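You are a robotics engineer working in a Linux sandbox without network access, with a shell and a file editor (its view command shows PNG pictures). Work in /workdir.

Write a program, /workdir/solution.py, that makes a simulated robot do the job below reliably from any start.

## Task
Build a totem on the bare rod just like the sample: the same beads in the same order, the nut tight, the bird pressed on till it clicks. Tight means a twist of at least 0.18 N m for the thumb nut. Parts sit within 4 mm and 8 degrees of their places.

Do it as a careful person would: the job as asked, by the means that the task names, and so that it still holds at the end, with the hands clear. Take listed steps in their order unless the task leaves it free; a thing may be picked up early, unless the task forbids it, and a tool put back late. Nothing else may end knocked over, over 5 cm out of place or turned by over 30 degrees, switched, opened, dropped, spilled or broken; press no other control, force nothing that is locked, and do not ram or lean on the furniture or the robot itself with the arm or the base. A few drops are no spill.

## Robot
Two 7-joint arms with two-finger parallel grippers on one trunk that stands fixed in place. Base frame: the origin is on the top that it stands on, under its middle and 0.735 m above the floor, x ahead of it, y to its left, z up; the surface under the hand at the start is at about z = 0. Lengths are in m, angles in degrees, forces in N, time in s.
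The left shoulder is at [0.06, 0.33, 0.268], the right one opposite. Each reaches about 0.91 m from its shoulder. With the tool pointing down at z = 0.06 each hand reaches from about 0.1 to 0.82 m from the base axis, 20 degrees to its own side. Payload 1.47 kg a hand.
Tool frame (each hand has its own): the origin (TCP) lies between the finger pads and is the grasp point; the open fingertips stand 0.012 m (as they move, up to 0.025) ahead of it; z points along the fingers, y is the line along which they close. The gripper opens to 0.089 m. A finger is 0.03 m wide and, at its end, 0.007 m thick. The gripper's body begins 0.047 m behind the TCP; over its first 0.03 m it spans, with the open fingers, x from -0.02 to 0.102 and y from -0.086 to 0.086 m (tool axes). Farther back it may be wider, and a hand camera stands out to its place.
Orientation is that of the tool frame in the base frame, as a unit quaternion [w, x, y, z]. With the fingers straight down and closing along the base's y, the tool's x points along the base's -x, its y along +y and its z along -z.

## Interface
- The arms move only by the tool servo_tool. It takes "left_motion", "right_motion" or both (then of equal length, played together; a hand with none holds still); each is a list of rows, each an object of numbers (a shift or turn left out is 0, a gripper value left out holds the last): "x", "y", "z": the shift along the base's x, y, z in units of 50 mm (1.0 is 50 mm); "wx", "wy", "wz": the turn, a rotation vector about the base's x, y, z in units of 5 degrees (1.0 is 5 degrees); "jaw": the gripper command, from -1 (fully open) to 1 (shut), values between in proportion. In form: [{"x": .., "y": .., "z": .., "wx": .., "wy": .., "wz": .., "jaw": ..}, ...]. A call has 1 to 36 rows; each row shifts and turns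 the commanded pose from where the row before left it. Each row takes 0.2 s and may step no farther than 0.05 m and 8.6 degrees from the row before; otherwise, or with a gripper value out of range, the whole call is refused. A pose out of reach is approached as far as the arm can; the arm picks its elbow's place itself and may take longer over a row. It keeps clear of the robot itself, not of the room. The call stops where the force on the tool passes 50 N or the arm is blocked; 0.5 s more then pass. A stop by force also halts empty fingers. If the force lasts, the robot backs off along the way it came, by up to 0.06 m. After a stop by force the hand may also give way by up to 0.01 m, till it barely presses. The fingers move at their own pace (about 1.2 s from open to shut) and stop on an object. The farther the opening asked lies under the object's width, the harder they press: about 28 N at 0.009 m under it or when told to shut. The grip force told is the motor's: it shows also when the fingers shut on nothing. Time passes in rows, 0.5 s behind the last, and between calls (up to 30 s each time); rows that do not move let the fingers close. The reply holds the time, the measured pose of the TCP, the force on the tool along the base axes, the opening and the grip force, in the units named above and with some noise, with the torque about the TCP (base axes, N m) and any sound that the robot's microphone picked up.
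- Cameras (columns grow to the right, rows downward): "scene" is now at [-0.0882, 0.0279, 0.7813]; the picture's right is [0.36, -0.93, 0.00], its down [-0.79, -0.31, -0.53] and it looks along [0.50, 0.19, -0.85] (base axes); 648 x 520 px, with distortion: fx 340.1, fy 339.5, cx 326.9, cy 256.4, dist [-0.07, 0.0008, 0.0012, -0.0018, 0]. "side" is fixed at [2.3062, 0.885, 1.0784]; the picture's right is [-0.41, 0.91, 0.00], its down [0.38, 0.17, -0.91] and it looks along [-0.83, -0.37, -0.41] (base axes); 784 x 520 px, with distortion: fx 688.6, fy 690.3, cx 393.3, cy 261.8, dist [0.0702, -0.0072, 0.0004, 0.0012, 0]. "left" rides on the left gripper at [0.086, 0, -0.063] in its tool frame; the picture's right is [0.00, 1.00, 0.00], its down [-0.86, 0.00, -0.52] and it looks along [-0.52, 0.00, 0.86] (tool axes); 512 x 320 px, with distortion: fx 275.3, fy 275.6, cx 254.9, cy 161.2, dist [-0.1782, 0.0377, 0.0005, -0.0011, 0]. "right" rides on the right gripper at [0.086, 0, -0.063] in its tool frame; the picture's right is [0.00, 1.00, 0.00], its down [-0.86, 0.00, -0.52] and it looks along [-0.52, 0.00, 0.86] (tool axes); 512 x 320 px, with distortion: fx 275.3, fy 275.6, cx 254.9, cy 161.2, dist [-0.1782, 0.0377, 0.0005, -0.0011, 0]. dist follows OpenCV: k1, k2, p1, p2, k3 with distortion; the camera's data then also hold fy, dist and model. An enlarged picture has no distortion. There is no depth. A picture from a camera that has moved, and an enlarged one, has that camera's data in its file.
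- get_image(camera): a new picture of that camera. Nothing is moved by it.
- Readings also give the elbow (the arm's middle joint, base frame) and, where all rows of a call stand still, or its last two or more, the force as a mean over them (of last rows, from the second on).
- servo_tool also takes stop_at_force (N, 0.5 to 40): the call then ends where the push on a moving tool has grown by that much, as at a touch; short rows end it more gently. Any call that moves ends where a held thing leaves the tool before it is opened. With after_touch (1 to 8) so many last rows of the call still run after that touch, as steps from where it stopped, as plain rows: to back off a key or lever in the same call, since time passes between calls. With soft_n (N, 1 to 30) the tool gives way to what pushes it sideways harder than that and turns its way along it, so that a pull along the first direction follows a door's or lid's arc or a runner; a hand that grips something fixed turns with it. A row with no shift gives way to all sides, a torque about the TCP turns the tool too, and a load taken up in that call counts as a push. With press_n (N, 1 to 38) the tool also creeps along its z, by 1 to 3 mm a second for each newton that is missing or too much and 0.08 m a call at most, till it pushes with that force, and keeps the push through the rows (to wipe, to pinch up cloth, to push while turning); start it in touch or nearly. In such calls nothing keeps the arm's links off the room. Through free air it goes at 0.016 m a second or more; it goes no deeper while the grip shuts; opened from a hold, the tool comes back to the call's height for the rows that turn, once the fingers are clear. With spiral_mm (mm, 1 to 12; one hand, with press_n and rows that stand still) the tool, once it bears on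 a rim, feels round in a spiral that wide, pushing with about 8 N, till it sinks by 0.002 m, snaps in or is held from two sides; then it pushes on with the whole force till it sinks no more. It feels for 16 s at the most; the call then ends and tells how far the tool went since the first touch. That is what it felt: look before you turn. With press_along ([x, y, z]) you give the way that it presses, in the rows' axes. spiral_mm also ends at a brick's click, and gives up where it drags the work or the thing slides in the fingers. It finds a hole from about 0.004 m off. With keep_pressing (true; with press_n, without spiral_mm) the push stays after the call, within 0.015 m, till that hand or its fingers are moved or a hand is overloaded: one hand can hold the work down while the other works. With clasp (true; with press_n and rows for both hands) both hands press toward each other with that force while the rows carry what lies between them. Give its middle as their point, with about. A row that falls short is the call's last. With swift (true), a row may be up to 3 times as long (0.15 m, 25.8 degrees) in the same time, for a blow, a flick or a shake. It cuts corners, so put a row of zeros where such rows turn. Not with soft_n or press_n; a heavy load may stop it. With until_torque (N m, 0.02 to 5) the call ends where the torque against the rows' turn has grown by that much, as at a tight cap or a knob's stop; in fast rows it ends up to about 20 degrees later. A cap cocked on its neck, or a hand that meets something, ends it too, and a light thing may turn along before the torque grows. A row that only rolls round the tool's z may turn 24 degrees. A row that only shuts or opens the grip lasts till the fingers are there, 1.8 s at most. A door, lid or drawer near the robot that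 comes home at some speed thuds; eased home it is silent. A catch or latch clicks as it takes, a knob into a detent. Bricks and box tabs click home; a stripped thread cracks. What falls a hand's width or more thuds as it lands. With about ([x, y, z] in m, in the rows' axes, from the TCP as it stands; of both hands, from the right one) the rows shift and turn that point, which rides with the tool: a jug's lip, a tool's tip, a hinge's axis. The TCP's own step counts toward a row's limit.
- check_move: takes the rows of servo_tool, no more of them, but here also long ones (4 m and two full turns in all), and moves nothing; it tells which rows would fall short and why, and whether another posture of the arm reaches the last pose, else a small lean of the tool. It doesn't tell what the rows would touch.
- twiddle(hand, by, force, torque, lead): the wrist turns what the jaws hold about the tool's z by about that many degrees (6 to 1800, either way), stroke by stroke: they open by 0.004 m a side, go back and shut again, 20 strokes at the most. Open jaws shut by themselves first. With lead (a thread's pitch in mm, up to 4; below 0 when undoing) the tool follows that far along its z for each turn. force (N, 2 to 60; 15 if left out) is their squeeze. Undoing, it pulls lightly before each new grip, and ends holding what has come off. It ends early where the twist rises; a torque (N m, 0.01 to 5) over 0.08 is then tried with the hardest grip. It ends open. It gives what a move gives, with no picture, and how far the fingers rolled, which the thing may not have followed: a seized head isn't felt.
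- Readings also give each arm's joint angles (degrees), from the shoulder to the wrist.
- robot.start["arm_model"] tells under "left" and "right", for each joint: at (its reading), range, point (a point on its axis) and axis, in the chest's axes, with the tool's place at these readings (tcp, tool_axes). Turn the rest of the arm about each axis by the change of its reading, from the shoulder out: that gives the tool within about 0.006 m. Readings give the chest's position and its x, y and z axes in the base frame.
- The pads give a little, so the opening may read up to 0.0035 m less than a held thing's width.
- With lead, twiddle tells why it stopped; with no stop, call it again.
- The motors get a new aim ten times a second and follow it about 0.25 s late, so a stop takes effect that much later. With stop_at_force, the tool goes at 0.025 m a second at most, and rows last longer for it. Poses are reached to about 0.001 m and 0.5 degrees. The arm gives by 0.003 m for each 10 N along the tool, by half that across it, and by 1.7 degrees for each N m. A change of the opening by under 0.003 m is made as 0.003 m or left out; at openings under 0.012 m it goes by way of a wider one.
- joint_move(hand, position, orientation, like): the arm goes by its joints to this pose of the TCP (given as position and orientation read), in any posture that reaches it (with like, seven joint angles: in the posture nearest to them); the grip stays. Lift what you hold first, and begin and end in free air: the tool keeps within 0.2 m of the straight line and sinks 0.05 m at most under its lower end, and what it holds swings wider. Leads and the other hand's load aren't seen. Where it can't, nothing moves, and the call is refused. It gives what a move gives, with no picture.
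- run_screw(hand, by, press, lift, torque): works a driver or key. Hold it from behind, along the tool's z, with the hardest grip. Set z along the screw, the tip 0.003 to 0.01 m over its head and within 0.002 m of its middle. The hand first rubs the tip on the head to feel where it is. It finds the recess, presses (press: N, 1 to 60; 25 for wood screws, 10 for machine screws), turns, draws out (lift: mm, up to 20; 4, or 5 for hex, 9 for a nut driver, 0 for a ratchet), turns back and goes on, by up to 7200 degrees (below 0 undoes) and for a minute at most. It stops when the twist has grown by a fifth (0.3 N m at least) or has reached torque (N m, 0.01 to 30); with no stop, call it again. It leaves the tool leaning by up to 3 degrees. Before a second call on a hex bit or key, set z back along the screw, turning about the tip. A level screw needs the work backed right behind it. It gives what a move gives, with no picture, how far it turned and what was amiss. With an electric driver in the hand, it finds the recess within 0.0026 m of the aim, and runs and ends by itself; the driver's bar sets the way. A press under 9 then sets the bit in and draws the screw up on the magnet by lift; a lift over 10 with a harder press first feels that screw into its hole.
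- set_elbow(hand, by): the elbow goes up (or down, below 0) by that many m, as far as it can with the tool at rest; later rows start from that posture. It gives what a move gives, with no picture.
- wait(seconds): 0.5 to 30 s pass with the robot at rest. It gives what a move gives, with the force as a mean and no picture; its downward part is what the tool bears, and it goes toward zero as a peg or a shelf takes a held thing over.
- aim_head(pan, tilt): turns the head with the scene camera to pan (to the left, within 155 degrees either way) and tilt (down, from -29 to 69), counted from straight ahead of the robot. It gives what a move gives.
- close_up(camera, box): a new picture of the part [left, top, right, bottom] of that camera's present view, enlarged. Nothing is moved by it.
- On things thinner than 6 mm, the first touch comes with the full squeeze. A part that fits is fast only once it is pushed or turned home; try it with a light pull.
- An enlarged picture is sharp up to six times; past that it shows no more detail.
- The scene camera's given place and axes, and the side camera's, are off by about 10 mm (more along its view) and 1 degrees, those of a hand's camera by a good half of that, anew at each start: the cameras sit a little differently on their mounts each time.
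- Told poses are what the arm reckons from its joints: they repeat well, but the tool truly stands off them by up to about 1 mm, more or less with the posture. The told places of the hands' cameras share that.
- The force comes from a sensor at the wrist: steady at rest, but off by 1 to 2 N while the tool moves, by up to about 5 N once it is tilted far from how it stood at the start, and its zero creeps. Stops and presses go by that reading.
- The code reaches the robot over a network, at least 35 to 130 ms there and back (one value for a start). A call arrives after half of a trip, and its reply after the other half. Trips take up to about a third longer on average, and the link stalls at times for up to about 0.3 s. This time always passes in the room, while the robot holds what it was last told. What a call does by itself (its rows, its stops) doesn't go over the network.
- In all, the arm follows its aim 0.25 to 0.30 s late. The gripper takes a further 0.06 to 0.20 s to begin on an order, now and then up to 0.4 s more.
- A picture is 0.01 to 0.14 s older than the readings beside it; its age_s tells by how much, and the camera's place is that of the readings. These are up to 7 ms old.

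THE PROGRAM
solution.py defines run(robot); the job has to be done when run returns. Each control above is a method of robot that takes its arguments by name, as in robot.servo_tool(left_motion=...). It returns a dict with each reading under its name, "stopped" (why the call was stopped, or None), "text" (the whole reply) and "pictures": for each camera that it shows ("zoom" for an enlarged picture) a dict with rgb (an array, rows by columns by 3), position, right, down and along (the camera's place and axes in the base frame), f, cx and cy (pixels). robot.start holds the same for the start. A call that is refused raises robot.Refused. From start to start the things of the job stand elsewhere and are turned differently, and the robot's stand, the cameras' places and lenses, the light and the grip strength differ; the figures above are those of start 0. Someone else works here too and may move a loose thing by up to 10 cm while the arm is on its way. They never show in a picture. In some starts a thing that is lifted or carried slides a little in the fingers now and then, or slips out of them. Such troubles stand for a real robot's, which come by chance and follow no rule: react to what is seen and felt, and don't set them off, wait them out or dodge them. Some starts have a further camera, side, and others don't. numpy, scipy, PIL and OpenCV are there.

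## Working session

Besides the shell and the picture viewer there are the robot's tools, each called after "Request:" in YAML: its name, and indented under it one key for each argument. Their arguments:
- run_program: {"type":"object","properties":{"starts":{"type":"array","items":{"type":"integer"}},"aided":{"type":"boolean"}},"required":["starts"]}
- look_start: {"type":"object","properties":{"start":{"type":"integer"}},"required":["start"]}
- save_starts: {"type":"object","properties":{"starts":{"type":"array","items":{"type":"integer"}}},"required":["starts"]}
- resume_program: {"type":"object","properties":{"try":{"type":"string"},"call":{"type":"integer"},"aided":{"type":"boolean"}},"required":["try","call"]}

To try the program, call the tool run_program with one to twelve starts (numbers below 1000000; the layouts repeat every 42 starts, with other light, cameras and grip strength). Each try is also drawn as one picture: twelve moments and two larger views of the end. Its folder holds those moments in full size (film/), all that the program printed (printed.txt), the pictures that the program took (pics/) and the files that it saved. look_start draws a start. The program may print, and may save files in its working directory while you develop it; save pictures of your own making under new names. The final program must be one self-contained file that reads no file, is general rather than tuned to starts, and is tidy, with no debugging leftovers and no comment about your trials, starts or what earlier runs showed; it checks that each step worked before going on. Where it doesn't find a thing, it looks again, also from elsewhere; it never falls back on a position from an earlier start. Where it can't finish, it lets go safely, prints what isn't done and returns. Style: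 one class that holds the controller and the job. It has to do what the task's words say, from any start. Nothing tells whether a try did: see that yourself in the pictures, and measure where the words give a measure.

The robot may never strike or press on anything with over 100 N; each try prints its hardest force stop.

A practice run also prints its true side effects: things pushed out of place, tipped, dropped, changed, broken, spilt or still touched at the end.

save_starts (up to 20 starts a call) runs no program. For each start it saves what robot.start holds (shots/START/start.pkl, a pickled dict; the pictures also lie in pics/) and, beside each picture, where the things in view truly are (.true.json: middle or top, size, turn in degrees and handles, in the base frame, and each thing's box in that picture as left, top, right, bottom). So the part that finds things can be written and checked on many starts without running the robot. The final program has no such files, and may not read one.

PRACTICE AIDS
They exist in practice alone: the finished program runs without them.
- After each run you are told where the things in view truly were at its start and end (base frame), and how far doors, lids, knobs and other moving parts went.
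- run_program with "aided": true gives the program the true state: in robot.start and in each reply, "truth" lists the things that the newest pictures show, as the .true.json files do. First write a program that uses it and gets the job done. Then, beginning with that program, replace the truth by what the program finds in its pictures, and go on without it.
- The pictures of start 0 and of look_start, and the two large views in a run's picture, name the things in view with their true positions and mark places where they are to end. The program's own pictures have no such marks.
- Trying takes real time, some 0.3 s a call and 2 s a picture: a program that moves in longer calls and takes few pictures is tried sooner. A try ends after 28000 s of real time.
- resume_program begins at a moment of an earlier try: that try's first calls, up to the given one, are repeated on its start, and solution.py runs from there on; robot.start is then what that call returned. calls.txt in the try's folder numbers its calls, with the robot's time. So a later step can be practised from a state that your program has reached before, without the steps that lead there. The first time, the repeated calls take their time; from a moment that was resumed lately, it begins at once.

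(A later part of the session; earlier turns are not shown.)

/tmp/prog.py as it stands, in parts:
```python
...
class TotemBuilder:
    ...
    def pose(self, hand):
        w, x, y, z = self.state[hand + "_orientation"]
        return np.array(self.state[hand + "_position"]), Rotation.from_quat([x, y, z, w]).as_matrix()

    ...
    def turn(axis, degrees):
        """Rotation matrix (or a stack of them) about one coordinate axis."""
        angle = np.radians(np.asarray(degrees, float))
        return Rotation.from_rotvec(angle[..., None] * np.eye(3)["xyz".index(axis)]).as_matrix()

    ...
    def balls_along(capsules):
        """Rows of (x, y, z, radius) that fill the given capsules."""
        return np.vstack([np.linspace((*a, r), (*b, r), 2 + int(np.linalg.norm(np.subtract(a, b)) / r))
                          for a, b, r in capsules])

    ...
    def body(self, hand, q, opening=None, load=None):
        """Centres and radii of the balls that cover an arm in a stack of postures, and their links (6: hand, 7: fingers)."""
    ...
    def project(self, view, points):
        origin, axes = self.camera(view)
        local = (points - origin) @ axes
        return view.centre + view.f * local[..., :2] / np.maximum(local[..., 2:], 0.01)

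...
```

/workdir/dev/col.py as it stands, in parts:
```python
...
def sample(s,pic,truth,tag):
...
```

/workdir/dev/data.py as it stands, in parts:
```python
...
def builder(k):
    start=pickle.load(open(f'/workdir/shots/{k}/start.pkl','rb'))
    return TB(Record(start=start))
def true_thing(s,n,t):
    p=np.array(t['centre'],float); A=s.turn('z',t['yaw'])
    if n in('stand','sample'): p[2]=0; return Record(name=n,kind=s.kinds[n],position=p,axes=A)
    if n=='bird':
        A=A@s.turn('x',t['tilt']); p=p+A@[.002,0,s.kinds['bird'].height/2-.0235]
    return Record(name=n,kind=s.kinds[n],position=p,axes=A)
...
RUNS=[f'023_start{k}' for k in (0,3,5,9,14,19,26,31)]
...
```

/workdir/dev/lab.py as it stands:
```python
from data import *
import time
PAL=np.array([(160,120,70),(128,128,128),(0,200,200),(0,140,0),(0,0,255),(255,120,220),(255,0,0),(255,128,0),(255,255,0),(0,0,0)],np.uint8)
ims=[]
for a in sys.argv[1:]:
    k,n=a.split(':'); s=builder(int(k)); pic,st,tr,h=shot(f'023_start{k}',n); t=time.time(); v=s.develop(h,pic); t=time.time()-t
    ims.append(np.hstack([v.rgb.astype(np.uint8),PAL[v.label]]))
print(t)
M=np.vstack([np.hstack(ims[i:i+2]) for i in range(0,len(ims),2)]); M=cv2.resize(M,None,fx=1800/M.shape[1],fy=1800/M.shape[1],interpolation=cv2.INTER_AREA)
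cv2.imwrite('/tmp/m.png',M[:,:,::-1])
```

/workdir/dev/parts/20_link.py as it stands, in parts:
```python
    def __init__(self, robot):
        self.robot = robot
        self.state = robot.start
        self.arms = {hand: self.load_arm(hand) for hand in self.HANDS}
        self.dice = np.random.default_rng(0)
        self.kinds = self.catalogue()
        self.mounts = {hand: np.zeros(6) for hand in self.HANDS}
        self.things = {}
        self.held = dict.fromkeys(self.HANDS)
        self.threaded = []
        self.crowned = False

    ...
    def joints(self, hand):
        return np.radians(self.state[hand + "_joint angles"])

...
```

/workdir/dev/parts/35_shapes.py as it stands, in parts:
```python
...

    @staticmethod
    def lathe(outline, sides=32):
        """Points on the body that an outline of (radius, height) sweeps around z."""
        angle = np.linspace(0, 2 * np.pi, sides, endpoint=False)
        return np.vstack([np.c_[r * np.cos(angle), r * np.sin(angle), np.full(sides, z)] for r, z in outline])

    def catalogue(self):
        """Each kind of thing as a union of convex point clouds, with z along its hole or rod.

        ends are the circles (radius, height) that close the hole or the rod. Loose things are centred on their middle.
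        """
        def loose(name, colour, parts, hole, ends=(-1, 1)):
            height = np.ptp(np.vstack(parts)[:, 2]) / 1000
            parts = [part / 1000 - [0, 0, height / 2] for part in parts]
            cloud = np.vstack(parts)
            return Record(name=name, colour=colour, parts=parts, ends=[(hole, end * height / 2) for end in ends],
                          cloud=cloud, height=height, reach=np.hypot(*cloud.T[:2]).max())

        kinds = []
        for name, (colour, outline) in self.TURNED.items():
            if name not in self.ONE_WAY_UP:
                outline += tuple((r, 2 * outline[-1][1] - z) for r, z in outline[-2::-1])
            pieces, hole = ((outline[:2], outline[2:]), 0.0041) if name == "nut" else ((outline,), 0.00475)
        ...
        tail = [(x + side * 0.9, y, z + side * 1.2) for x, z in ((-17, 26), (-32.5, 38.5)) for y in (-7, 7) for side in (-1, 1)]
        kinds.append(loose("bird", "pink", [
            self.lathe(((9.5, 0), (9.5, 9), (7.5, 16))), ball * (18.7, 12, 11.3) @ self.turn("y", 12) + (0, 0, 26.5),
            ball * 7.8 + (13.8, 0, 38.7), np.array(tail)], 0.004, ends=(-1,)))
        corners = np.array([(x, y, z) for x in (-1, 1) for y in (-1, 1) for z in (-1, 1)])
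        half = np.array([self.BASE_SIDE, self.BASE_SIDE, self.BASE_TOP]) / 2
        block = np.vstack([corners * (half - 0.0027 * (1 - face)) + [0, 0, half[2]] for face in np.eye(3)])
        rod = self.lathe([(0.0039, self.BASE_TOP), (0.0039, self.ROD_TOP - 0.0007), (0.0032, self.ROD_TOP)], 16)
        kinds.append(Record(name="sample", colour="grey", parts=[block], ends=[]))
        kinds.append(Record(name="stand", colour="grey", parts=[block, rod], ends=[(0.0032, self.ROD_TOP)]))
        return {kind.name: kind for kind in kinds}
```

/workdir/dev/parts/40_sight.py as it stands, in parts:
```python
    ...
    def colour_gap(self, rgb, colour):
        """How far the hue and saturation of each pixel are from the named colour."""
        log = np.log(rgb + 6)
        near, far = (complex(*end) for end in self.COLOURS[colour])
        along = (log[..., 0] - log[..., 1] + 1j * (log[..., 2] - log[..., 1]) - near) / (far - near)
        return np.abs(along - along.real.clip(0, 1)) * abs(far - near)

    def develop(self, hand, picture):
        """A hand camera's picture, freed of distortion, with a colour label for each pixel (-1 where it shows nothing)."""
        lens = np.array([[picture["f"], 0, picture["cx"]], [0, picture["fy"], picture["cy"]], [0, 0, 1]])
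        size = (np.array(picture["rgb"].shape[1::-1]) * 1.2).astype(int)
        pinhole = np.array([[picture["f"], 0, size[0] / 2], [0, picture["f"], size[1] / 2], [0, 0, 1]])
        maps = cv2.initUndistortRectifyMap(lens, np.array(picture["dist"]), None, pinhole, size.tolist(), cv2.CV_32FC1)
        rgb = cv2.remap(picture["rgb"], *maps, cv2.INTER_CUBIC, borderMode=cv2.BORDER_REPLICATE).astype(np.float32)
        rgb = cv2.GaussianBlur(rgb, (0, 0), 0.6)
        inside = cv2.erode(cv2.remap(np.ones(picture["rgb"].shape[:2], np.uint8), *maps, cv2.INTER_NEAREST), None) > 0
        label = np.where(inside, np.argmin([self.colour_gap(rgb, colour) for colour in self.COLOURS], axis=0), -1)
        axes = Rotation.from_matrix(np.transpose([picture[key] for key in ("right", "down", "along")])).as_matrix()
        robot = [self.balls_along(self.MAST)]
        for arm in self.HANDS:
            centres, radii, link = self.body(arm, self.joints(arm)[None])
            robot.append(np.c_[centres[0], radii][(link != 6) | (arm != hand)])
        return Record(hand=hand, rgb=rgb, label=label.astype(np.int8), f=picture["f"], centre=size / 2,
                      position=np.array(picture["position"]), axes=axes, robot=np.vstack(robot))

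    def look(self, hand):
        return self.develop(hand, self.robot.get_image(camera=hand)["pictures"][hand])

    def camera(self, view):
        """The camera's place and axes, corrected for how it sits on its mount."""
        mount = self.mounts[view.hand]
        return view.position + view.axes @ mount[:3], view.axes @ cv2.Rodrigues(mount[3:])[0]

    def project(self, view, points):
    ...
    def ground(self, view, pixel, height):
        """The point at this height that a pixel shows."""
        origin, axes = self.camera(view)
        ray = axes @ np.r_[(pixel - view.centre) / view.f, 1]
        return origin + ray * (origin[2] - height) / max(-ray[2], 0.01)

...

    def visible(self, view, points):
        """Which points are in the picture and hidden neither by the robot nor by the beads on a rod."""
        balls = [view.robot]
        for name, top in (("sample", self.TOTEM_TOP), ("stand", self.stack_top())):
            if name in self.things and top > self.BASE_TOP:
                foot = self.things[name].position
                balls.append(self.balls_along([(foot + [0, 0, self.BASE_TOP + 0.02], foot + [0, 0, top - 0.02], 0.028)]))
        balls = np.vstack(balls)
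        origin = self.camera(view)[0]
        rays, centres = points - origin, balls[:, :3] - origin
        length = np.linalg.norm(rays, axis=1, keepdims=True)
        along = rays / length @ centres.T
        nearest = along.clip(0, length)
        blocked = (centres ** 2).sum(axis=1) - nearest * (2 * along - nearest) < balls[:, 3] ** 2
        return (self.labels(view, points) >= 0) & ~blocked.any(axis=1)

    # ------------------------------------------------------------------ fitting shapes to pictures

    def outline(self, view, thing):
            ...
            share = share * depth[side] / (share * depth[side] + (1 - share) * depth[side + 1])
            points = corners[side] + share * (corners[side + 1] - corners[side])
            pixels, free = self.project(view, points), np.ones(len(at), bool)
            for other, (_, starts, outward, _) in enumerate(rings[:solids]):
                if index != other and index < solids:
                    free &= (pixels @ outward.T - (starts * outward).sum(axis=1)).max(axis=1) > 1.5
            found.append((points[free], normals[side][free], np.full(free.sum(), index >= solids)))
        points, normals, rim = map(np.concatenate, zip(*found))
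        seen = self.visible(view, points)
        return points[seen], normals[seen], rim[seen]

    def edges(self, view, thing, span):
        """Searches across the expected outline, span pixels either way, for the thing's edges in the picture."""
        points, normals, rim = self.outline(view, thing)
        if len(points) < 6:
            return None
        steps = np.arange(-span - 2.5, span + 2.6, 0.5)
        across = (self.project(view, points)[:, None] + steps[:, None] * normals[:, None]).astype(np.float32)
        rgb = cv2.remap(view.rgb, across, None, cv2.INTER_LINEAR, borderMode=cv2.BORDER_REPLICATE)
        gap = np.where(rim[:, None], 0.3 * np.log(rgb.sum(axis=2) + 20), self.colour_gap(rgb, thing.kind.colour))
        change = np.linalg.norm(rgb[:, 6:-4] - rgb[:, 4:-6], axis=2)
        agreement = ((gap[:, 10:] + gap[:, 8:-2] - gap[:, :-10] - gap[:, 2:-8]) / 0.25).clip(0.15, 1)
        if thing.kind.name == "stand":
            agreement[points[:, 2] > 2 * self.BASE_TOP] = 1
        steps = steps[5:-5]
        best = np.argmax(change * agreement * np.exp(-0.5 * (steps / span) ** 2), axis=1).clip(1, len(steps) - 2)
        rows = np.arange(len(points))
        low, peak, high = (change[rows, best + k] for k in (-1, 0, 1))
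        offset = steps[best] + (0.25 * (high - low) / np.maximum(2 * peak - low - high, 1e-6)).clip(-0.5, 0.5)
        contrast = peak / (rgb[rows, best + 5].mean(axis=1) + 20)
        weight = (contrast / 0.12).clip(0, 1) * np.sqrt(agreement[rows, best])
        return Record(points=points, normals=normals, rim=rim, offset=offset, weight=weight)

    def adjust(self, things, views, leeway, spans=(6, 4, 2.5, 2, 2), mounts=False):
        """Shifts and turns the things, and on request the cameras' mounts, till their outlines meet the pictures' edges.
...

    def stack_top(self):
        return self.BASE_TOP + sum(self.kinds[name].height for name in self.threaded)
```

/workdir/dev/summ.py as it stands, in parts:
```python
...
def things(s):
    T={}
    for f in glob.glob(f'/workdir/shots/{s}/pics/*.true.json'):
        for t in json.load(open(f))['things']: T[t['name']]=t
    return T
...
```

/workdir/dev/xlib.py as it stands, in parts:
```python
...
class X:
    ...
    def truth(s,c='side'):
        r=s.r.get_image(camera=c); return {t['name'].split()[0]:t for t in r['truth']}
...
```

```bash
cd /workdir/dev && python3 - <<'E'
s=open('parts/40_sight.py').read()
a=s.index("    def visible("); b=s.index("    # ------------------------------------------------------------------ fitting")
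s=s[:a]+'''    @staticmethod
    def hidden(origin, points, balls):
        """Which points cannot be seen from the origin for the balls."""
        rays, centres = points - origin, balls[:, :3] - origin
        length = np.linalg.norm(rays, axis=1, keepdims=True)
        along = rays / length @ centres.T
        nearest = along.clip(0, length)
        return ((centres ** 2).sum(axis=1) - nearest * (2 * along - nearest) < balls[:, 3] ** 2).any(axis=1)

    def visible(self, view, points, name=None):
        """Which points of the named thing are in the picture, and not behind the robot, its load or a totem's beads."""
        origin = self.camera(view)[0]
        balls = [view.robot] + [ball for load, ball in view.loads.items() if load != name]
        seen = (self.labels(view, points) >= 0) & ~self.hidden(origin, points, np.vstack(balls))
        for tower, top in (("sample", self.TOTEM_TOP), ("stand", self.stack_top())):
            if tower in self.things and top > self.BASE_TOP:
                foot = self.things[tower].position
                beads = self.balls_along([(foot + [0, 0, self.BASE_TOP + 0.02], foot + [0, 0, top - 0.01], 0.028)])
                seen &= (points[:, 2] > top) | ~self.hidden(origin, points, beads)
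        return seen

'''+s[b:]
s=s.replace("seen = self.visible(view, points)","seen = self.visible(view, points, kind.name)")
s=s.replace('''        robot = [self.balls_along(self.MAST)]
''','''        robot, loads = [self.balls_along(self.MAST)], {}
''').replace('''[(link != 6) | (arm != hand)])
''','''[(link != 6) | (arm != hand)])
            if self.held[arm]:
                loads[self.held[arm].kind.name] = np.r_[self.carried(arm).position, self.held[arm].kind.reach]
''').replace("robot=np.vstack(robot))","robot=np.vstack(robot), loads=loads)")
s=s.replace('''    def stack_top(self):
        return self.BASE_TOP + sum(self.kinds[name].height for name in self.threaded)
''','''    def match(self, thing, views, within=1.2):
        """How well the pictures bear out a thing's outline, hole and colour, from 0 to 1; 0 if they do not show it."""
        scores, sizes = [0], [15]
        for view in views:
            edge = self.edges(view, thing, 2 * within)
            if edge and (~edge.rim).sum() > 8:
                met = edge.weight / (1 + (edge.offset / within) ** 4)
                inner = 0.7 * edge.points + 0.3 * (thing.position + thing.kind.heart @ thing.axes.T)
                coloured = np.mean(self.labels(view, inner[~edge.rim]) == list(self.COLOURS).index(thing.kind.colour))
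                hole = met[edge.rim].mean() if edge.rim.sum() > 3 and thing.kind.name != "stand" else 0.8
                scores.append(met[~edge.rim].mean() * min(1, 0.3 + coloured) * (0.4 + 0.6 * hole))
                sizes.append(len(met))
        return np.average(scores, weights=np.r_[1e-3, sizes[1:]])
''')
s+='''
    def best_fit(self, guesses, views, leeway, keep=3):
        """Fits the most promising of the guesses at a thing's pose. Gives the best one, with its match as score."""
        if len(guesses) > keep:
            guesses = sorted(guesses, key=lambda guess: -self.match(guess, views, within=3))[:keep]
        for guess in guesses:
            self.adjust([guess], views, leeway)
            guess.score = self.match(guess, views)
        return max(guesses, key=lambda guess: guess.score)

    # ------------------------------------------------------------------ finding things

    def find_bases(self, views):
        """The grey blocks on the table that the pictures show, best first, named sample if they bear a whole totem."""
        cell = 0.005
        x, y = np.meshgrid(np.arange(0, 0.95, cell), np.arange(-0.5, 0.85, cell), indexing="ij")
        grid = np.c_[x.ravel(), y.ravel(), np.full(x.size, self.BASE_TOP)]
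        seen = np.array([self.visible(view, grid) for view in views])
        grey = np.array([self.labels(view, grid) == self.GREY for view in views]) & seen
        seen, grey = (votes.sum(axis=0).reshape(x.shape).astype(np.float32) for votes in (seen, grey))
        radius = np.hypot(*np.mgrid[-26:27, -26:27]) * cell

        def share(patch):
            patch = (patch / patch.sum()).astype(np.float32)
            return cv2.filter2D(grey, -1, patch) / (cv2.filter2D(seen, -1, patch) + 0.05)

        response = (share(radius < 0.06) - share((radius > 0.095) & (radius < 0.13))).ravel()
        bases = []
        while response.max() > 0.3 and len(bases) < 6:
            foot = grid[response.argmax()] * [1, 1, 0]
            response[np.linalg.norm(grid[:, :2] - foot[:2], axis=1) < 0.11] = 0
            labels = np.concatenate([self.labels(view, rod)[self.visible(view, rod)] for view in views
                                     for rod in [foot + np.outer(np.arange(0.17, 0.32, 0.005), self.UP)]])
            kind = self.kinds["sample" if (labels > self.GREY).sum() > 0.45 * len(labels) else "stand"]
            guesses = [Record(kind=kind, position=foot, axes=self.turn("z", yaw)) for yaw in range(0, 90, 15)]
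            for guess in guesses:
                self.adjust([guess], views, self.RESTING, spans=(12, 8))
            bases.append(self.best_fit(guesses, views, self.RESTING))
        return sorted(bases, key=lambda base: -base.score)

    def spots(self, views, kind):
        """Patches of a kind's colour and about its size over the table, as (view, pixel), the largest of each place."""
        found = []
        for view in views:
            mask = view.label == list(self.COLOURS).index(kind.colour)
            if kind.colour == "grey":
                mask &= view.rgb[..., 2] > 1.15 * np.median(view.rgb[view.label == self.WOOD, 2])
            mask = cv2.morphologyEx(mask.astype(np.uint8), cv2.MORPH_OPEN, np.ones((3, 3), np.uint8))
            _, _, stats, middles = cv2.connectedComponentsWithStats(mask)
            for area, pixel in zip(stats[1:, cv2.CC_STAT_AREA], middles[1:]):
                point = self.ground(view, pixel, 0.016)
                full = np.pi * (view.f * kind.reach / ((point - view.position) @ view.axes[:, 2])) ** 2
                if 0.15 < area / full < 2.5 and self.on_table(point) and self.visible(view, point[None])[0]:
                    found.append((area, point, view, pixel))
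        spots = []
        for _, point, view, pixel in sorted(found, key=lambda spot: -spot[0]):
            if all(np.linalg.norm(point - spot[0]) > 0.012 for spot in spots):
                spots.append((point, view, pixel))
        return [spot[1:] for spot in spots]

    @staticmethod
    def on_table(point):
        return -0.1 < point[0] < 0.95 and -0.6 < point[1] < 0.85

    def rest_poses(self, kind, tumbled):
        """Axes in which a kind of thing lies as laid out, or any in which it may lie after a fall."""
        bird = kind.name == "bird"
        if tumbled:
            poses = [(tilt, roll) for tilt in (0, 30, 55, 75, 90, 105, 125, 150, 180)[:9 if kind.name in self.ONE_WAY_UP else 5]
                     for roll in ((0, 90, 180, 270) if bird else (0,))]
        else:
            poses = [(84, 0), (84, 180)] if bird else [(0, 0)]
        return [self.turn("z", yaw) @ self.turn("x", tilt) @ self.turn("z", roll)
                for tilt, roll in poses for yaw in (range(0, 360, 20) if bird or tilt % 180 else (0,))]

    def identify(self, names, views, tumbled=False):
        """Looks for the named loose things in the pictures and notes their poses. Gives the names of those found."""
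        fits = []
        for kind in map(self.kinds.get, names):
            for view, pixel in self.spots(views, kind):
                guesses = [Record(kind=kind, axes=axes, position=self.ground(view, pixel, -(kind.cloud @ axes[2]).min()))
                           for axes in self.rest_poses(kind, tumbled)]
                if not self.taken(guesses[0].position, names):
                    fits.append(self.best_fit(guesses, views, *((self.LEANING, 10) if tumbled else (self.RESTING,))))
        missing = list(names)
        for fit in sorted(fits, key=lambda fit: -fit.score):
            if fit.score > self.GOOD_MATCH and fit.kind.name in missing and not self.taken(fit.position, missing):
                self.things[fit.kind.name] = fit
                missing.remove(fit.kind.name)
        return [name for name in names if name not in missing]

    def taken(self, point, ignored):
        """Whether another known thing is at this place."""
        return any(np.linalg.norm((point - thing.position)[:2]) < 0.02 for name, thing in self.things.items() if name not in ignored)

    def read_totem(self, tower, view):
        """The names of what sits on a tower's rod, from the bottom up, by the bands of colour in a picture from the side."""
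        foot = self.things[tower].position
        toward = (self.camera(view)[0] - foot) * [1, 1, 0]
        toward /= np.linalg.norm(toward)

        def above(level, left):
            best = (0, [])
            for name in left:
                kind = self.kinds[name]
                front = np.array([foot + kind.reach * 0.85 * self.turn("z", side) @ toward + [0, 0, level + kind.height * up]
                                  for side in (-30, -10, 10, 30) for up in np.linspace(0.2, 0.7, 8)])
                share = np.mean(self.labels(view, front) == list(self.COLOURS).index(kind.colour))
                if share > 0.35 and level + kind.height < self.ROD_TOP:
                    gain, rest = above(level + kind.height, left - {name})
                    best = max(best, (gain + (share - 0.35) * kind.height, [name] + rest))
            return best

        return above(self.BASE_TOP, set(self.TURNED))[1]

    def stack_top(self):
        return self.BASE_TOP + sum(self.kinds[name].height for name in self.threaded)

    def carried(self, hand):
        """What a hand holds, as a thing in the base frame."""
        p, R = self.pose(hand)
        load = self.held[hand]
        return Record(kind=load.kind, position=p + R @ load.position, axes=R @ load.axes)
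'''
open('parts/40_sight.py','w').write(s)
s=open('parts/35_shapes.py').read()
s=s.replace("cloud=cloud, height=height,","cloud=cloud, heart=np.zeros(3), height=height,")
s=s.replace('''        kinds.append(Record(name="sample", colour="grey", parts=[block], ends=[]))
        kinds.append(Record(name="stand", colour="grey", parts=[block, rod], ends=[(0.0032, self.ROD_TOP)]))
''','''        for name, parts, ends in (("sample", [block], []), ("stand", [block, rod], [(0.0032, self.ROD_TOP)])):
            kinds.append(Record(name=name, colour="grey", parts=parts, ends=ends, heart=self.BASE_TOP * self.UP))
''')
open('parts/35_shapes.py','w').write(s)
open('parts/15_kinds.py','a').write('''    WOOD, GREY = 0, 1
    GOOD_MATCH = 0.45
    # How far a fit may move a thing: along x, y, z and about x, y, z.
    RESTING = np.array([0.02, 0.02, 0.0001, 0.001, 0.001, 0.3])
    LEANING = np.array([0.02, 0.02, 0.002, 0.3, 0.3, 0.3])
''')
E
cat > idt.py <<'E'
from data import *
import time
REF=pickle.load(open('mounts.pkl','rb'))
for run in RUNS:
    k=int(run.split('start')[1]); s=builder(k)
    V=[view(s,run,n) for n in 'R1 R2 L0 L1 L2 L3'.split() if os.path.exists(f'/workdir/runs/{run}/{n}.pkl')]; tr=V[-1].truth
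    t0=time.time(); B=s.find_bases(V[:2]); t1=time.time()
    def err(t): 
        T=true_thing(s,t.kind.name,tr[t.kind.name]); return np.linalg.norm(T.position-t.position)*1000
    print(k,'%.1fs'%(t1-t0),[(b.kind.name,round(b.score,2),round(err(b))) for b in B])
    for b in B[::-1]: s.things[b.kind.name]=b
    s.adjust(list(s.things.values()),V,s.RESTING,spans=(12,10,8,6,4,3),mounts=True)
    old=s.best_fit; F=[]
    def spy(*a): F.append(old(*a)); return F[-1]
    s.best_fit=spy
    names=s.identify([*s.TURNED,'bird'],V); t2=time.time()
    s.adjust(list(s.things.values()),V,s.RESTING,spans=(4,3,2,2),mounts=True)
    print('   %.1fs'%(t2-t1),' '.join('%s %.2f/%.0f'%(n[:4],t.score,err(t)) for n,t in s.things.items()),set(tr)-set(s.things))
    print('   wrong:',[(f.kind.name,round(f.score,2)) for f in F if err(f)>10 and f.score>.3])
    if os.path.exists(f'/workdir/runs/{run}/sample.pkl'): print('   ',s.read_totem('sample',view(s,run,'sample')),s.read_totem('sample',V[0]))
E
python3 idt.py 2>&1 | sed 's/np.float64//g'
```

```text
0 1.6s [('stand', (0.68), 5), ('sample', (0.43), 11), ('stand', (0.22), 607), ('stand', (0.21), 336), ('stand', (0.17), 434), ('stand', (0.1), 536)]
   4.1s stan 0.68/2 samp 0.43/2 sauc 0.83/2 diam 0.82/1 drum 0.77/1 melo 0.76/2 bell 0.73/3 cone 0.68/1 ball 0.67/0 barr 0.65/0 berr 0.65/1 nut 0.59/2 bird 0.58/3 set()
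   wrong: [('bird', (0.38))]
    ['ball', 'saucer', 'melon', 'drum', 'diamond', 'bell', 'berry', 'nut'] ['ball', 'nut', 'saucer', 'melon', 'barrel', 'bell', 'drum']
3 1.7s [('sample', (0.63), 11), ('stand', (0.51), 10), ('stand', (0.28), 454), ('stand', (0.25), 355), ('stand', (0.14), 507), ('stand', (0.05), 535)]
   4.2s stan 0.51/1 samp 0.63/2 sauc 0.87/0 ball 0.82/1 bell 0.80/1 barr 0.80/0 diam 0.77/1 melo 0.77/1 nut 0.74/1 drum 0.73/1 cone 0.71/1 berr 0.69/2 bird 0.60/1 set()
   wrong: [('drum', (0.46)), ('drum', (0.31))]
    ['ball', 'saucer', 'melon', 'drum', 'diamond', 'bell', 'berry', 'nut'] ['ball', 'cone', 'melon', 'drum', 'diamond', 'bell', 'berry']
5 1.6s [('sample', (0.64), 6), ('stand', (0.61), 1), ('stand', (0.25), 436), ('stand', (0.16), 304), ('stand', (0.16), 546), ('stand', (0.05), 492)]
   4.7s stan 0.61/2 samp 0.64/3 sauc 0.87/2 bell 0.87/2 berr 0.85/1 ball 0.82/2 barr 0.81/2 melo 0.81/2 diam 0.81/2 cone 0.70/2 nut 0.67/3 drum 0.63/2 bird 0.52/1 set()
   wrong: []
    ['ball', 'saucer', 'melon', 'drum', 'diamond', 'bell', 'berry', 'nut'] ['ball', 'saucer', 'melon', 'drum', 'diamond', 'bell', 'berry']
9 1.8s [('sample', (0.67), 4), ('stand', (0.57), 7), ('stand', (0.28), 464), ('stand', (0.26), 302), ('stand', (0.19), 569), ('stand', (0.1), 474)]
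   4.5s stan 0.57/2 samp 0.67/2 diam 0.87/2 drum 0.84/1 berr 0.82/1 bell 0.82/2 melo 0.81/2 barr 0.80/2 sauc 0.71/1 cone 0.70/2 ball 0.69/2 nut 0.67/2 bird 0.64/2 set()
   wrong: [('drum', (0.37))]
    ['ball', 'saucer', 'melon', 'drum', 'diamond', 'bell', 'berry', 'nut'] ['ball', 'saucer', 'melon', 'drum', 'diamond', 'bell', 'berry', 'nut']
14 1.6s [('sample', (0.58), 13), ('stand', (0.56), 7), ('stand', (0.28), 665), ('stand', (0.27), 615), ('stand', (0.23), 403), ('stand', (0.17), 352)]
   6.4s stan 0.56/1 samp 0.58/0 barr 0.92/2 diam 0.90/1 bell 0.89/1 melo 0.87/2 drum 0.82/1 berr 0.78/2 ball 0.77/1 sauc 0.71/1 cone 0.69/2 bird 0.62/3 nut 0.48/1 set()
   wrong: []
    ['ball', 'saucer', 'melon', 'drum', 'diamond', 'bell', 'berry', 'nut'] ['ball', 'cone', 'melon', 'drum', 'diamond', 'bell', 'berry']
19 1.6s [('stand', (0.6), 5), ('sample', (0.6), 3), ('stand', (0.27), 412), ('stand', (0.24), 559), ('stand', (0.23), 325), ('stand', (0.21), 347)]
   4.0s stan 0.60/1 samp 0.60/2 bell 0.87/2 diam 0.84/1 melo 0.83/1 berr 0.78/1 sauc 0.78/1 ball 0.74/1 barr 0.72/1 cone 0.67/1 drum 0.59/1 nut 0.55/1 bird 0.55/3 set()
   wrong: [('drum', (0.34))]
    ['ball', 'saucer', 'melon', 'drum', 'diamond', 'bell', 'berry', 'nut'] ['ball', 'saucer', 'melon', 'drum', 'diamond', 'bell', 'berry', 'nut']
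26 1.5s [('stand', (0.37), 7), ('stand', (0.36), 278), ('stand', (0.2), 299), ('stand', (0.19), 415), ('stand', (0.14), 454), ('stand', (0.11), 530)]
   5.7s stan 0.37/1 ball 0.68/1 sauc 0.59/2 barr 0.58/2 melo 0.56/2 drum 0.55/1 diam 0.53/2 cone 0.51/2 berr 0.47/1 {'bell', 'sample', 'nut', 'bird'}
   wrong: [('bird', (0.39))]
Traceback (most recent call last):
  File "/workdir/dev/idt.py", line 20, in <module>
    if os.path.exists(f'/workdir/runs/{run}/sample.pkl'): print('   ',s.read_totem('sample',view(s,run,'sample')),s.read_totem('sample',V[0]))
                                                                      ~~~~~~~~~~~~^^^^^^^^^^^^^^^^^^^^^^^^^^^^^^^
  File "/tmp/prog.py", line 738, in read_totem
    foot = self.things[tower].position
           ~~~~~~~~~~~^^^^^^^
KeyError: 'sample'
```

```bash
cd /workdir/dev && python3 lab.py 26:R1 26:R2 0:R1 0:R2 26:L2 26:sample
```

```text
0.06539225578308105
```

View /tmp/m.png

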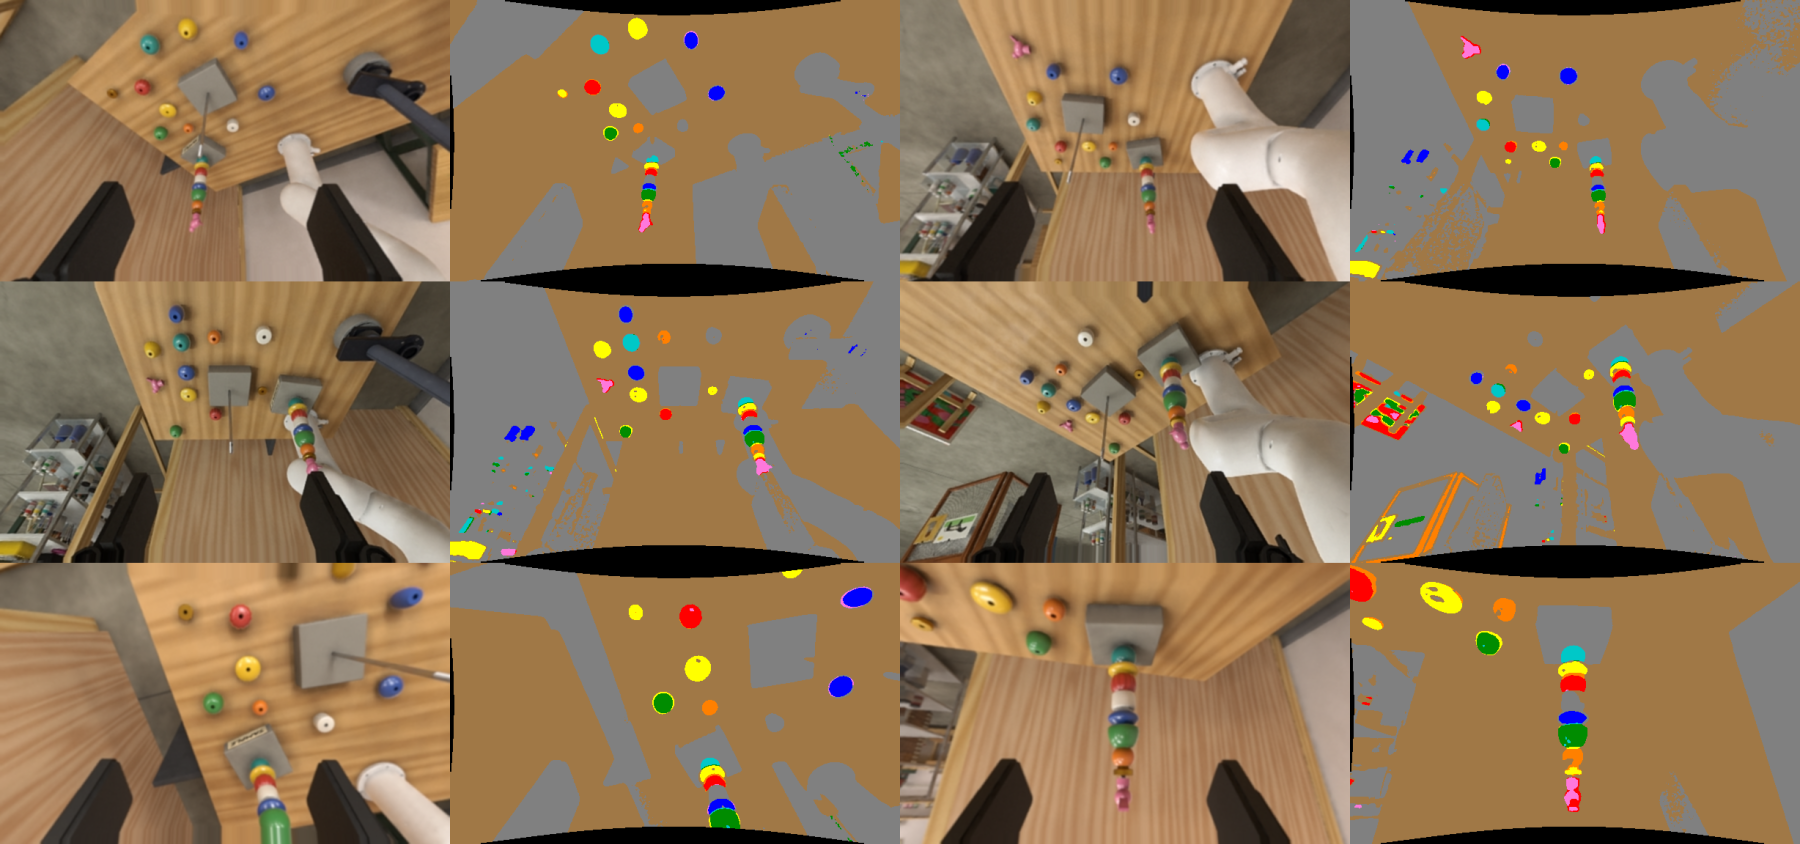

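```bash
cd /workdir/dev && python3 - <<'E'
s=open('parts/40_sight.py').read()
a=s.index("    def develop("); b=s.index("    def look(")
s=s[:a]+'''    def develop(self, hand, picture):
        """A hand camera's picture, freed of distortion and colour cast, with a colour label for each pixel (-1: none)."""
        lens = np.array([[picture["f"], 0, picture["cx"]], [0, picture["fy"], picture["cy"]], [0, 0, 1]])
        size = (np.array(picture["rgb"].shape[1::-1]) * 1.2).astype(int)
        pinhole = np.array([[picture["f"], 0, size[0] / 2], [0, picture["f"], size[1] / 2], [0, 0, 1]])
        maps = cv2.initUndistortRectifyMap(lens, np.array(picture["dist"]), None, pinhole, size.tolist(), cv2.CV_32FC1)
        rgb = cv2.remap(picture["rgb"], *maps, cv2.INTER_CUBIC, borderMode=cv2.BORDER_REPLICATE).astype(np.float32)
        rgb = cv2.GaussianBlur(rgb, (0, 0), 0.6)
        inside = cv2.erode(cv2.remap(np.ones(picture["rgb"].shape[:2], np.uint8), *maps, cv2.INTER_NEAREST), None) > 0
        if hand not in self.balance:
            wood = rgb[inside & (np.abs(np.log((rgb + 6) / (rgb[..., 1:2] + 6) / self.WOOD_TINT)) < 0.13).all(axis=2)]
            tint = np.median(np.vstack([(wood + 6) / (wood[:, 1:2] + 6), self.WOOD_TINT]), axis=0)
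            self.balance[hand] = (self.WOOD_TINT / tint).astype(np.float32)
        rgb *= self.balance[hand]
        label = np.where(inside, np.argmin([self.colour_gap(rgb, colour) for colour in self.COLOURS], axis=0), -1)
        axes = Rotation.from_matrix(np.transpose([picture[key] for key in ("right", "down", "along")])).as_matrix()
        robot, loads = [self.balls_along(self.MAST)], {}
        for arm in self.HANDS:
            centres, radii, link = self.body(arm, self.joints(arm)[None])
            robot.append(np.c_[centres[0], radii][(link != 6) | (arm != hand)])
            if self.held[arm]:
                loads[self.held[arm].kind.name] = np.r_[self.carried(arm).position, self.held[arm].kind.reach]
        return Record(hand=hand, rgb=rgb, label=label.astype(np.int8), f=picture["f"], centre=size / 2,
                      position=np.array(picture["position"]), axes=axes, robot=np.vstack(robot), loads=loads)

'''+s[b:]
s=s.replace('''        contrast = peak / (rgb[rows, best + 5].mean(axis=1) + 20)
        weight = (contrast / 0.12).clip(0, 1) * np.sqrt(agreement[rows, best])''','''        contrast = np.linalg.norm(rgb[rows, best + 8] - rgb[rows, best + 2], axis=1) / (rgb[rows, best + 5].mean(axis=1) + 20)
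        weight = (contrast / 0.18).clip(0, 1) * np.sqrt(agreement[rows, best])''')
a=s.index("    def find_bases("); b=s.index("    def spots(")
s=s[:a]+'''    def grey_blocks(self, views):
        """The things on the table that look most like a totem's base."""
        cell = 0.005
        x, y = np.meshgrid(np.arange(0, 0.95, cell), np.arange(-0.5, 0.85, cell), indexing="ij")
        grid = np.c_[x.ravel(), y.ravel(), np.full(x.size, self.BASE_TOP)]
        seen = np.array([self.visible(view, grid) for view in views])
        grey = np.array([self.labels(view, grid) == self.GREY for view in views]) & seen
        seen, grey = (votes.sum(axis=0).reshape(x.shape).astype(np.float32) for votes in (seen, grey))
        radius = np.hypot(*np.mgrid[-26:27, -26:27]) * cell

        def share(patch):
            patch = (patch / patch.sum()).astype(np.float32)
            return cv2.filter2D(grey, -1, patch) / (cv2.filter2D(seen, -1, patch) + 0.05)

        response = (share(radius < 0.06) - share((radius > 0.095) & (radius < 0.13))).ravel()
        blocks = []
        while response.max() > 0.25 and len(blocks) < 8:
            foot = grid[response.argmax()] * [1, 1, 0]
            response[np.linalg.norm(grid[:, :2] - foot[:2], axis=1) < 0.11] = 0
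            guesses = [Record(kind=self.kinds["sample"], position=foot, axes=self.turn("z", yaw)) for yaw in range(0, 90, 15)]
            for guess in guesses:
                self.adjust([guess], views, self.RESTING, spans=(12, 8))
            blocks.append(self.best_fit(guesses, views, self.RESTING))
        return [block for block in blocks if block.score > 0.2]

    def colourful(self, block, views):
        """The share of the height above a block at which the pictures show colour."""
        shares = []
        for shift in np.mgrid[-1:2, -1:2, :1].reshape(3, -1).T * 0.012:
            rod = block.position + shift + np.outer(np.arange(0.07, 0.32, 0.005), self.UP)
            labels = np.concatenate([self.labels(view, rod)[self.visible(view, rod)] for view in views])
            shares.append((labels > self.GREY).sum() / (len(labels) + 5))
        return max(shares)

    def find_towers(self, views):
        """Notes where the stand is, and the sample if that is not known yet. True if both are known then."""
        blocks = self.grey_blocks(views)
        if "sample" not in self.things:
            sample = max(blocks, key=lambda block: self.colourful(block, views), default=None)
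            if sample is None or self.colourful(sample, views) < 0.5:
                return False
            self.things["sample"] = sample
        stands = [self.best_fit([Record(kind=self.kinds["stand"], position=block.position, axes=block.axes)], views, self.RESTING)
                  for block in blocks if np.linalg.norm(block.position - self.things["sample"].position) > 0.1]
        stand = max(stands, key=lambda stand: stand.score, default=None)
        if stand is None or stand.score < 0.35:
            return False
        self.things["stand"] = stand
        return True

'''+s[b:]
open('parts/40_sight.py','w').write(s)
s=open('parts/15_kinds.py').read()
s=s.replace("    WOOD, GREY = 0, 1\n","    WOOD, GREY = 0, 1\n    WOOD_TINT = np.exp([0.215, 0, -0.36])\n")
open('parts/15_kinds.py','w').write(s)
s=open('parts/20_link.py').read()
s=s.replace("        self.things = {}","        self.balance = {}\n        self.things = {}")
open('parts/20_link.py','w').write(s)
s=open('idt.py').read()
s=s.replace("B=s.find_bases(V[:2])","B=s.grey_blocks(V[:2]); C=[(round(b.score,2),round(s.colourful(b,V[:2]),2)) for b in B]; ok=s.find_towers(V[:2]); B=list(s.things.values())")
s=s.replace("for b in B])","for b in B],ok,C,[b.round(2) for b in s.balance.values()])").replace(",s.read_totem('sample',V[0]))",")")
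open('idt.py','w').write(s)
E
python3 idt.py 2>&1 | sed 's/np.float64//g; s/array//g; s/, dtype=float32//g'
```

```text
0 3.4s [('sample', (0.46), 11), ('stand', (0.69), 5)] True [((0.74), (0.05)), ((0.46), (0.78)), ((0.25), (0.0)), ((0.3), (0.0)), ((0.28), (0.0)), ((0.25), (0.0))] [([0.99, 1.  , 1.01]), ([0.97, 1.  , 1.04])]
   4.4s samp 0.46/2 stan 0.69/2 diam 0.84/1 sauc 0.83/2 melo 0.80/2 drum 0.78/1 berr 0.73/1 bell 0.70/3 nut 0.69/2 ball 0.68/0 cone 0.67/1 barr 0.65/0 bird 0.59/3 set()
   wrong: [('bird', (0.43))]
    ['ball', 'saucer', 'melon', 'drum', 'diamond', 'bell', 'berry', 'nut']
3 2.9s [('sample', (0.67), 11), ('stand', (0.53), 11)] True [((0.61), (0.05)), ((0.67), (0.8)), ((0.24), (0.0)), ((0.3), (0.0)), ((0.23), (0.0)), ((0.22), (0.05)), ((0.3), (0.0))] [([1.  , 1.  , 1.02]), ([1.01, 1.  , 1.06])]
   4.0s samp 0.67/2 stan 0.53/1 sauc 0.87/0 ball 0.82/1 bell 0.81/1 barr 0.80/0 nut 0.80/1 melo 0.79/1 diam 0.75/0 drum 0.74/1 cone 0.73/1 berr 0.70/2 bird 0.62/1 set()
   wrong: [('drum', (0.38)), ('drum', (0.34))]
    ['ball', 'saucer', 'melon', 'drum', 'diamond', 'bell', 'berry', 'nut']
5 2.7s [('sample', (0.68), 6), ('stand', (0.66), 1)] True [((0.7), (0.0)), ((0.68), (0.78)), ((0.29), (0.0)), ((0.32), (0.0)), ((0.22), (0.0)), ((0.28), (0.04))] [([0.98, 1.  , 0.99]), ([0.96, 1.  , 1.02])]
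   4.4s samp 0.68/3 stan 0.66/2 berr 0.89/1 sauc 0.89/2 bell 0.87/2 nut 0.84/3 ball 0.84/2 diam 0.83/2 melo 0.83/2 barr 0.82/2 cone 0.74/2 drum 0.70/2 bird 0.55/1 set()
   wrong: []
    ['ball', 'saucer', 'melon', 'drum', 'diamond', 'bell', 'berry', 'nut']
9 2.4s [('sample', (0.71), 4), ('stand', (0.6), 7)] True [((0.66), (0.13)), ((0.71), (0.82)), ((0.26), (0.0)), ((0.25), (0.0)), ((0.26), (0.0))] [([0.98, 1.  , 1.04]), ([1.01, 1.  , 1.01])]
   3.8s samp 0.71/2 stan 0.60/2 diam 0.87/2 berr 0.86/1 drum 0.85/1 bell 0.81/2 melo 0.81/2 barr 0.79/2 cone 0.74/2 sauc 0.72/1 nut 0.71/2 ball 0.71/2 bird 0.66/2 set()
   wrong: [('drum', (0.33))]
    ['ball', 'saucer', 'melon', 'drum', 'diamond', 'bell', 'berry', 'nut']
14 2.7s [('sample', (0.6), 13), ('stand', (0.59), 7)] True [((0.65), (0.2)), ((0.6), (0.76)), ((0.27), (0.0)), ((0.29), (0.0)), ((0.2), (0.0)), ((0.23), (0.0)), ((0.32), (0.0))] [([1.01, 1.  , 1.01]), ([0.96, 1.  , 1.05])]
   6.2s samp 0.60/0 stan 0.59/1 barr 0.93/2 diam 0.89/1 bell 0.89/1 melo 0.88/2 drum 0.84/1 berr 0.82/2 ball 0.78/1 sauc 0.74/1 cone 0.74/2 bird 0.67/3 nut 0.53/1 set()
   wrong: []
    ['ball', 'saucer', 'melon', 'drum', 'diamond', 'bell', 'berry', 'nut']
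19 2.8s [('sample', (0.65), 3), ('stand', (0.64), 5)] True [((0.59), (0.07)), ((0.65), (0.79)), ((0.32), (0.0)), ((0.35), (0.0)), ((0.25), (0.01)), ((0.22), (0.0)), ((0.25), (0.0))] [([0.98, 1.  , 1.03]), ([1.04, 1.  , 1.  ])]
   4.6s samp 0.65/1 stan 0.64/2 bell 0.90/2 diam 0.89/1 melo 0.85/1 ball 0.85/2 berr 0.83/1 barr 0.81/1 sauc 0.78/1 cone 0.72/1 nut 0.65/1 drum 0.62/1 bird 0.59/3 set()
   wrong: [('drum', (0.31)), ('drum', (0.38))]
    ['ball', 'saucer', 'melon', 'drum', 'diamond', 'bell', 'berry', 'nut']
26 1.9s [('sample', (0.57), 16), ('stand', (0.44), 9)] True [((0.5), (0.09)), ((0.57), (0.74)), ((0.21), (0.0)), ((0.32), (0.0)), ((0.22), (0.0)), ((0.24), (0.04))] [([0.95, 1.  , 1.06]), ([0.95, 1.  , 1.05])]
   2.6s samp 0.57/3 stan 0.44/1 sauc 0.88/2 drum 0.85/2 ball 0.85/1 bell 0.85/2 berr 0.83/1 diam 0.83/2 melo 0.79/2 barr 0.74/2 cone 0.73/1 nut 0.64/1 bird 0.53/3 set()
   wrong: []
    ['ball', 'saucer', 'melon', 'drum', 'diamond', 'bell', 'berry', 'nut']
31 1.8s [('sample', (0.5), 16), ('stand', (0.42), 11)] True [((0.52), (0.08)), ((0.23), (0.0)), ((0.5), (0.81)), ((0.22), (0.0)), ((0.32), (0.0)), ((0.22), (0.0))] [([1.01, 1.  , 1.02]), ([1.06, 1.  , 0.99])]
   2.8s samp 0.50/3 stan 0.42/2 ball 0.86/1 diam 0.85/1 melo 0.84/1 bell 0.83/1 sauc 0.82/2 drum 0.80/0 barr 0.77/0 cone 0.75/1 berr 0.73/1 bird 0.63/0 nut 0.60/1 set()
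   wrong: [('drum', (0.33)), ('drum', (0.31)), ('drum', (0.38))]
    ['ball', 'cone', 'melon', 'drum', 'diamond', 'bell', 'berry']
```

```bash
cd /workdir/dev && cat > rd.py <<'E'
from data import *
PAL=np.array([(160,120,70),(128,128,128),(0,200,200),(0,140,0),(0,0,255),(255,120,220),(255,0,0),(255,128,0),(255,255,0),(0,0,0)],np.uint8)
M=pickle.load(open('/tmp/mounts.pkl','rb')); ims=[]
for k in (31,0,14,26):
    s=builder(k); s.mounts=M[k]; run=f'023_start{k}'; view(s,run,'R1'); view(s,run,'L0'); v=view(s,run,'sample'); S=s.things['sample']=true_thing(s,'sample',v.truth['sample'])
    print(v.hand,v.position,s.read_totem('sample',v))
    o=(s.camera(v)[0]-S.position)*[1,1,0]; o/=np.linalg.norm(o); level=.045; u=s.project(v,S.position+[0,0,.16]).astype(int)
    for base in (v.rgb.clip(0,255).astype(np.uint8),PAL[v.label]):
        im=cv2.resize(base,None,fx=4,fy=4,interpolation=cv2.INTER_NEAREST); level=.045
        for n in 'ball saucer melon drum diamond bell berry nut'.split():
            K=s.kinds[n]
            for p in s.project(v,np.array([S.position+K.reach*.85*s.turn('z',a)@o+[0,0,level+K.height*up] for a in (-30,30) for up in np.linspace(.2,.7,8)])): cv2.circle(im,tuple(((p+.5)*4).astype(int).tolist()),1,(0,0,0),-1)
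            level+=K.height
        ims.append(im[(u[1]-100)*4:(u[1]+100)*4,(u[0]-27)*4:(u[0]+27)*4])
cv2.imwrite('/tmp/m.png',np.hstack(ims)[:,:,::-1])
E
python3 rd.py
```

```text
left [0.2854 0.1211 0.2825] ['ball', 'saucer', 'melon', 'drum', 'diamond', 'bell', 'berry', 'nut']Traceback (most recent call last):
  File "/workdir/dev/rd.py", line 5, in <module>
    s=builder(k); s.mounts=M[k]; run=f'023_start{k}'; view(s,run,'R1'); view(s,run,'L0'); v=view(s,run,'sample'); S=s.things['sample']=true_thing(s,'sample',v.truth['sample'])
                                                                        ~~~~^^^^^^^^^^^^
  File "/workdir/dev/data.py", line 23, in view
    pic,st,tr,h=shot(run,name); s.state=st; v=s.develop(h,pic); v.name=name; v.truth=tr; return v
                ~~~~^^^^^^^^^^
  File "/workdir/dev/data.py", line 18, in shot
    d=pickle.load(open(f'/workdir/runs/{run}/{name}.pkl','rb'))
                  ~~~~^^^^^^^^^^^^^^^^^^^^^^^^^^^^^^^^^^^^^^^^
FileNotFoundError: [Errno 2] No such file or directory: '/workdir/runs/023_start0/L0.pkl'
```

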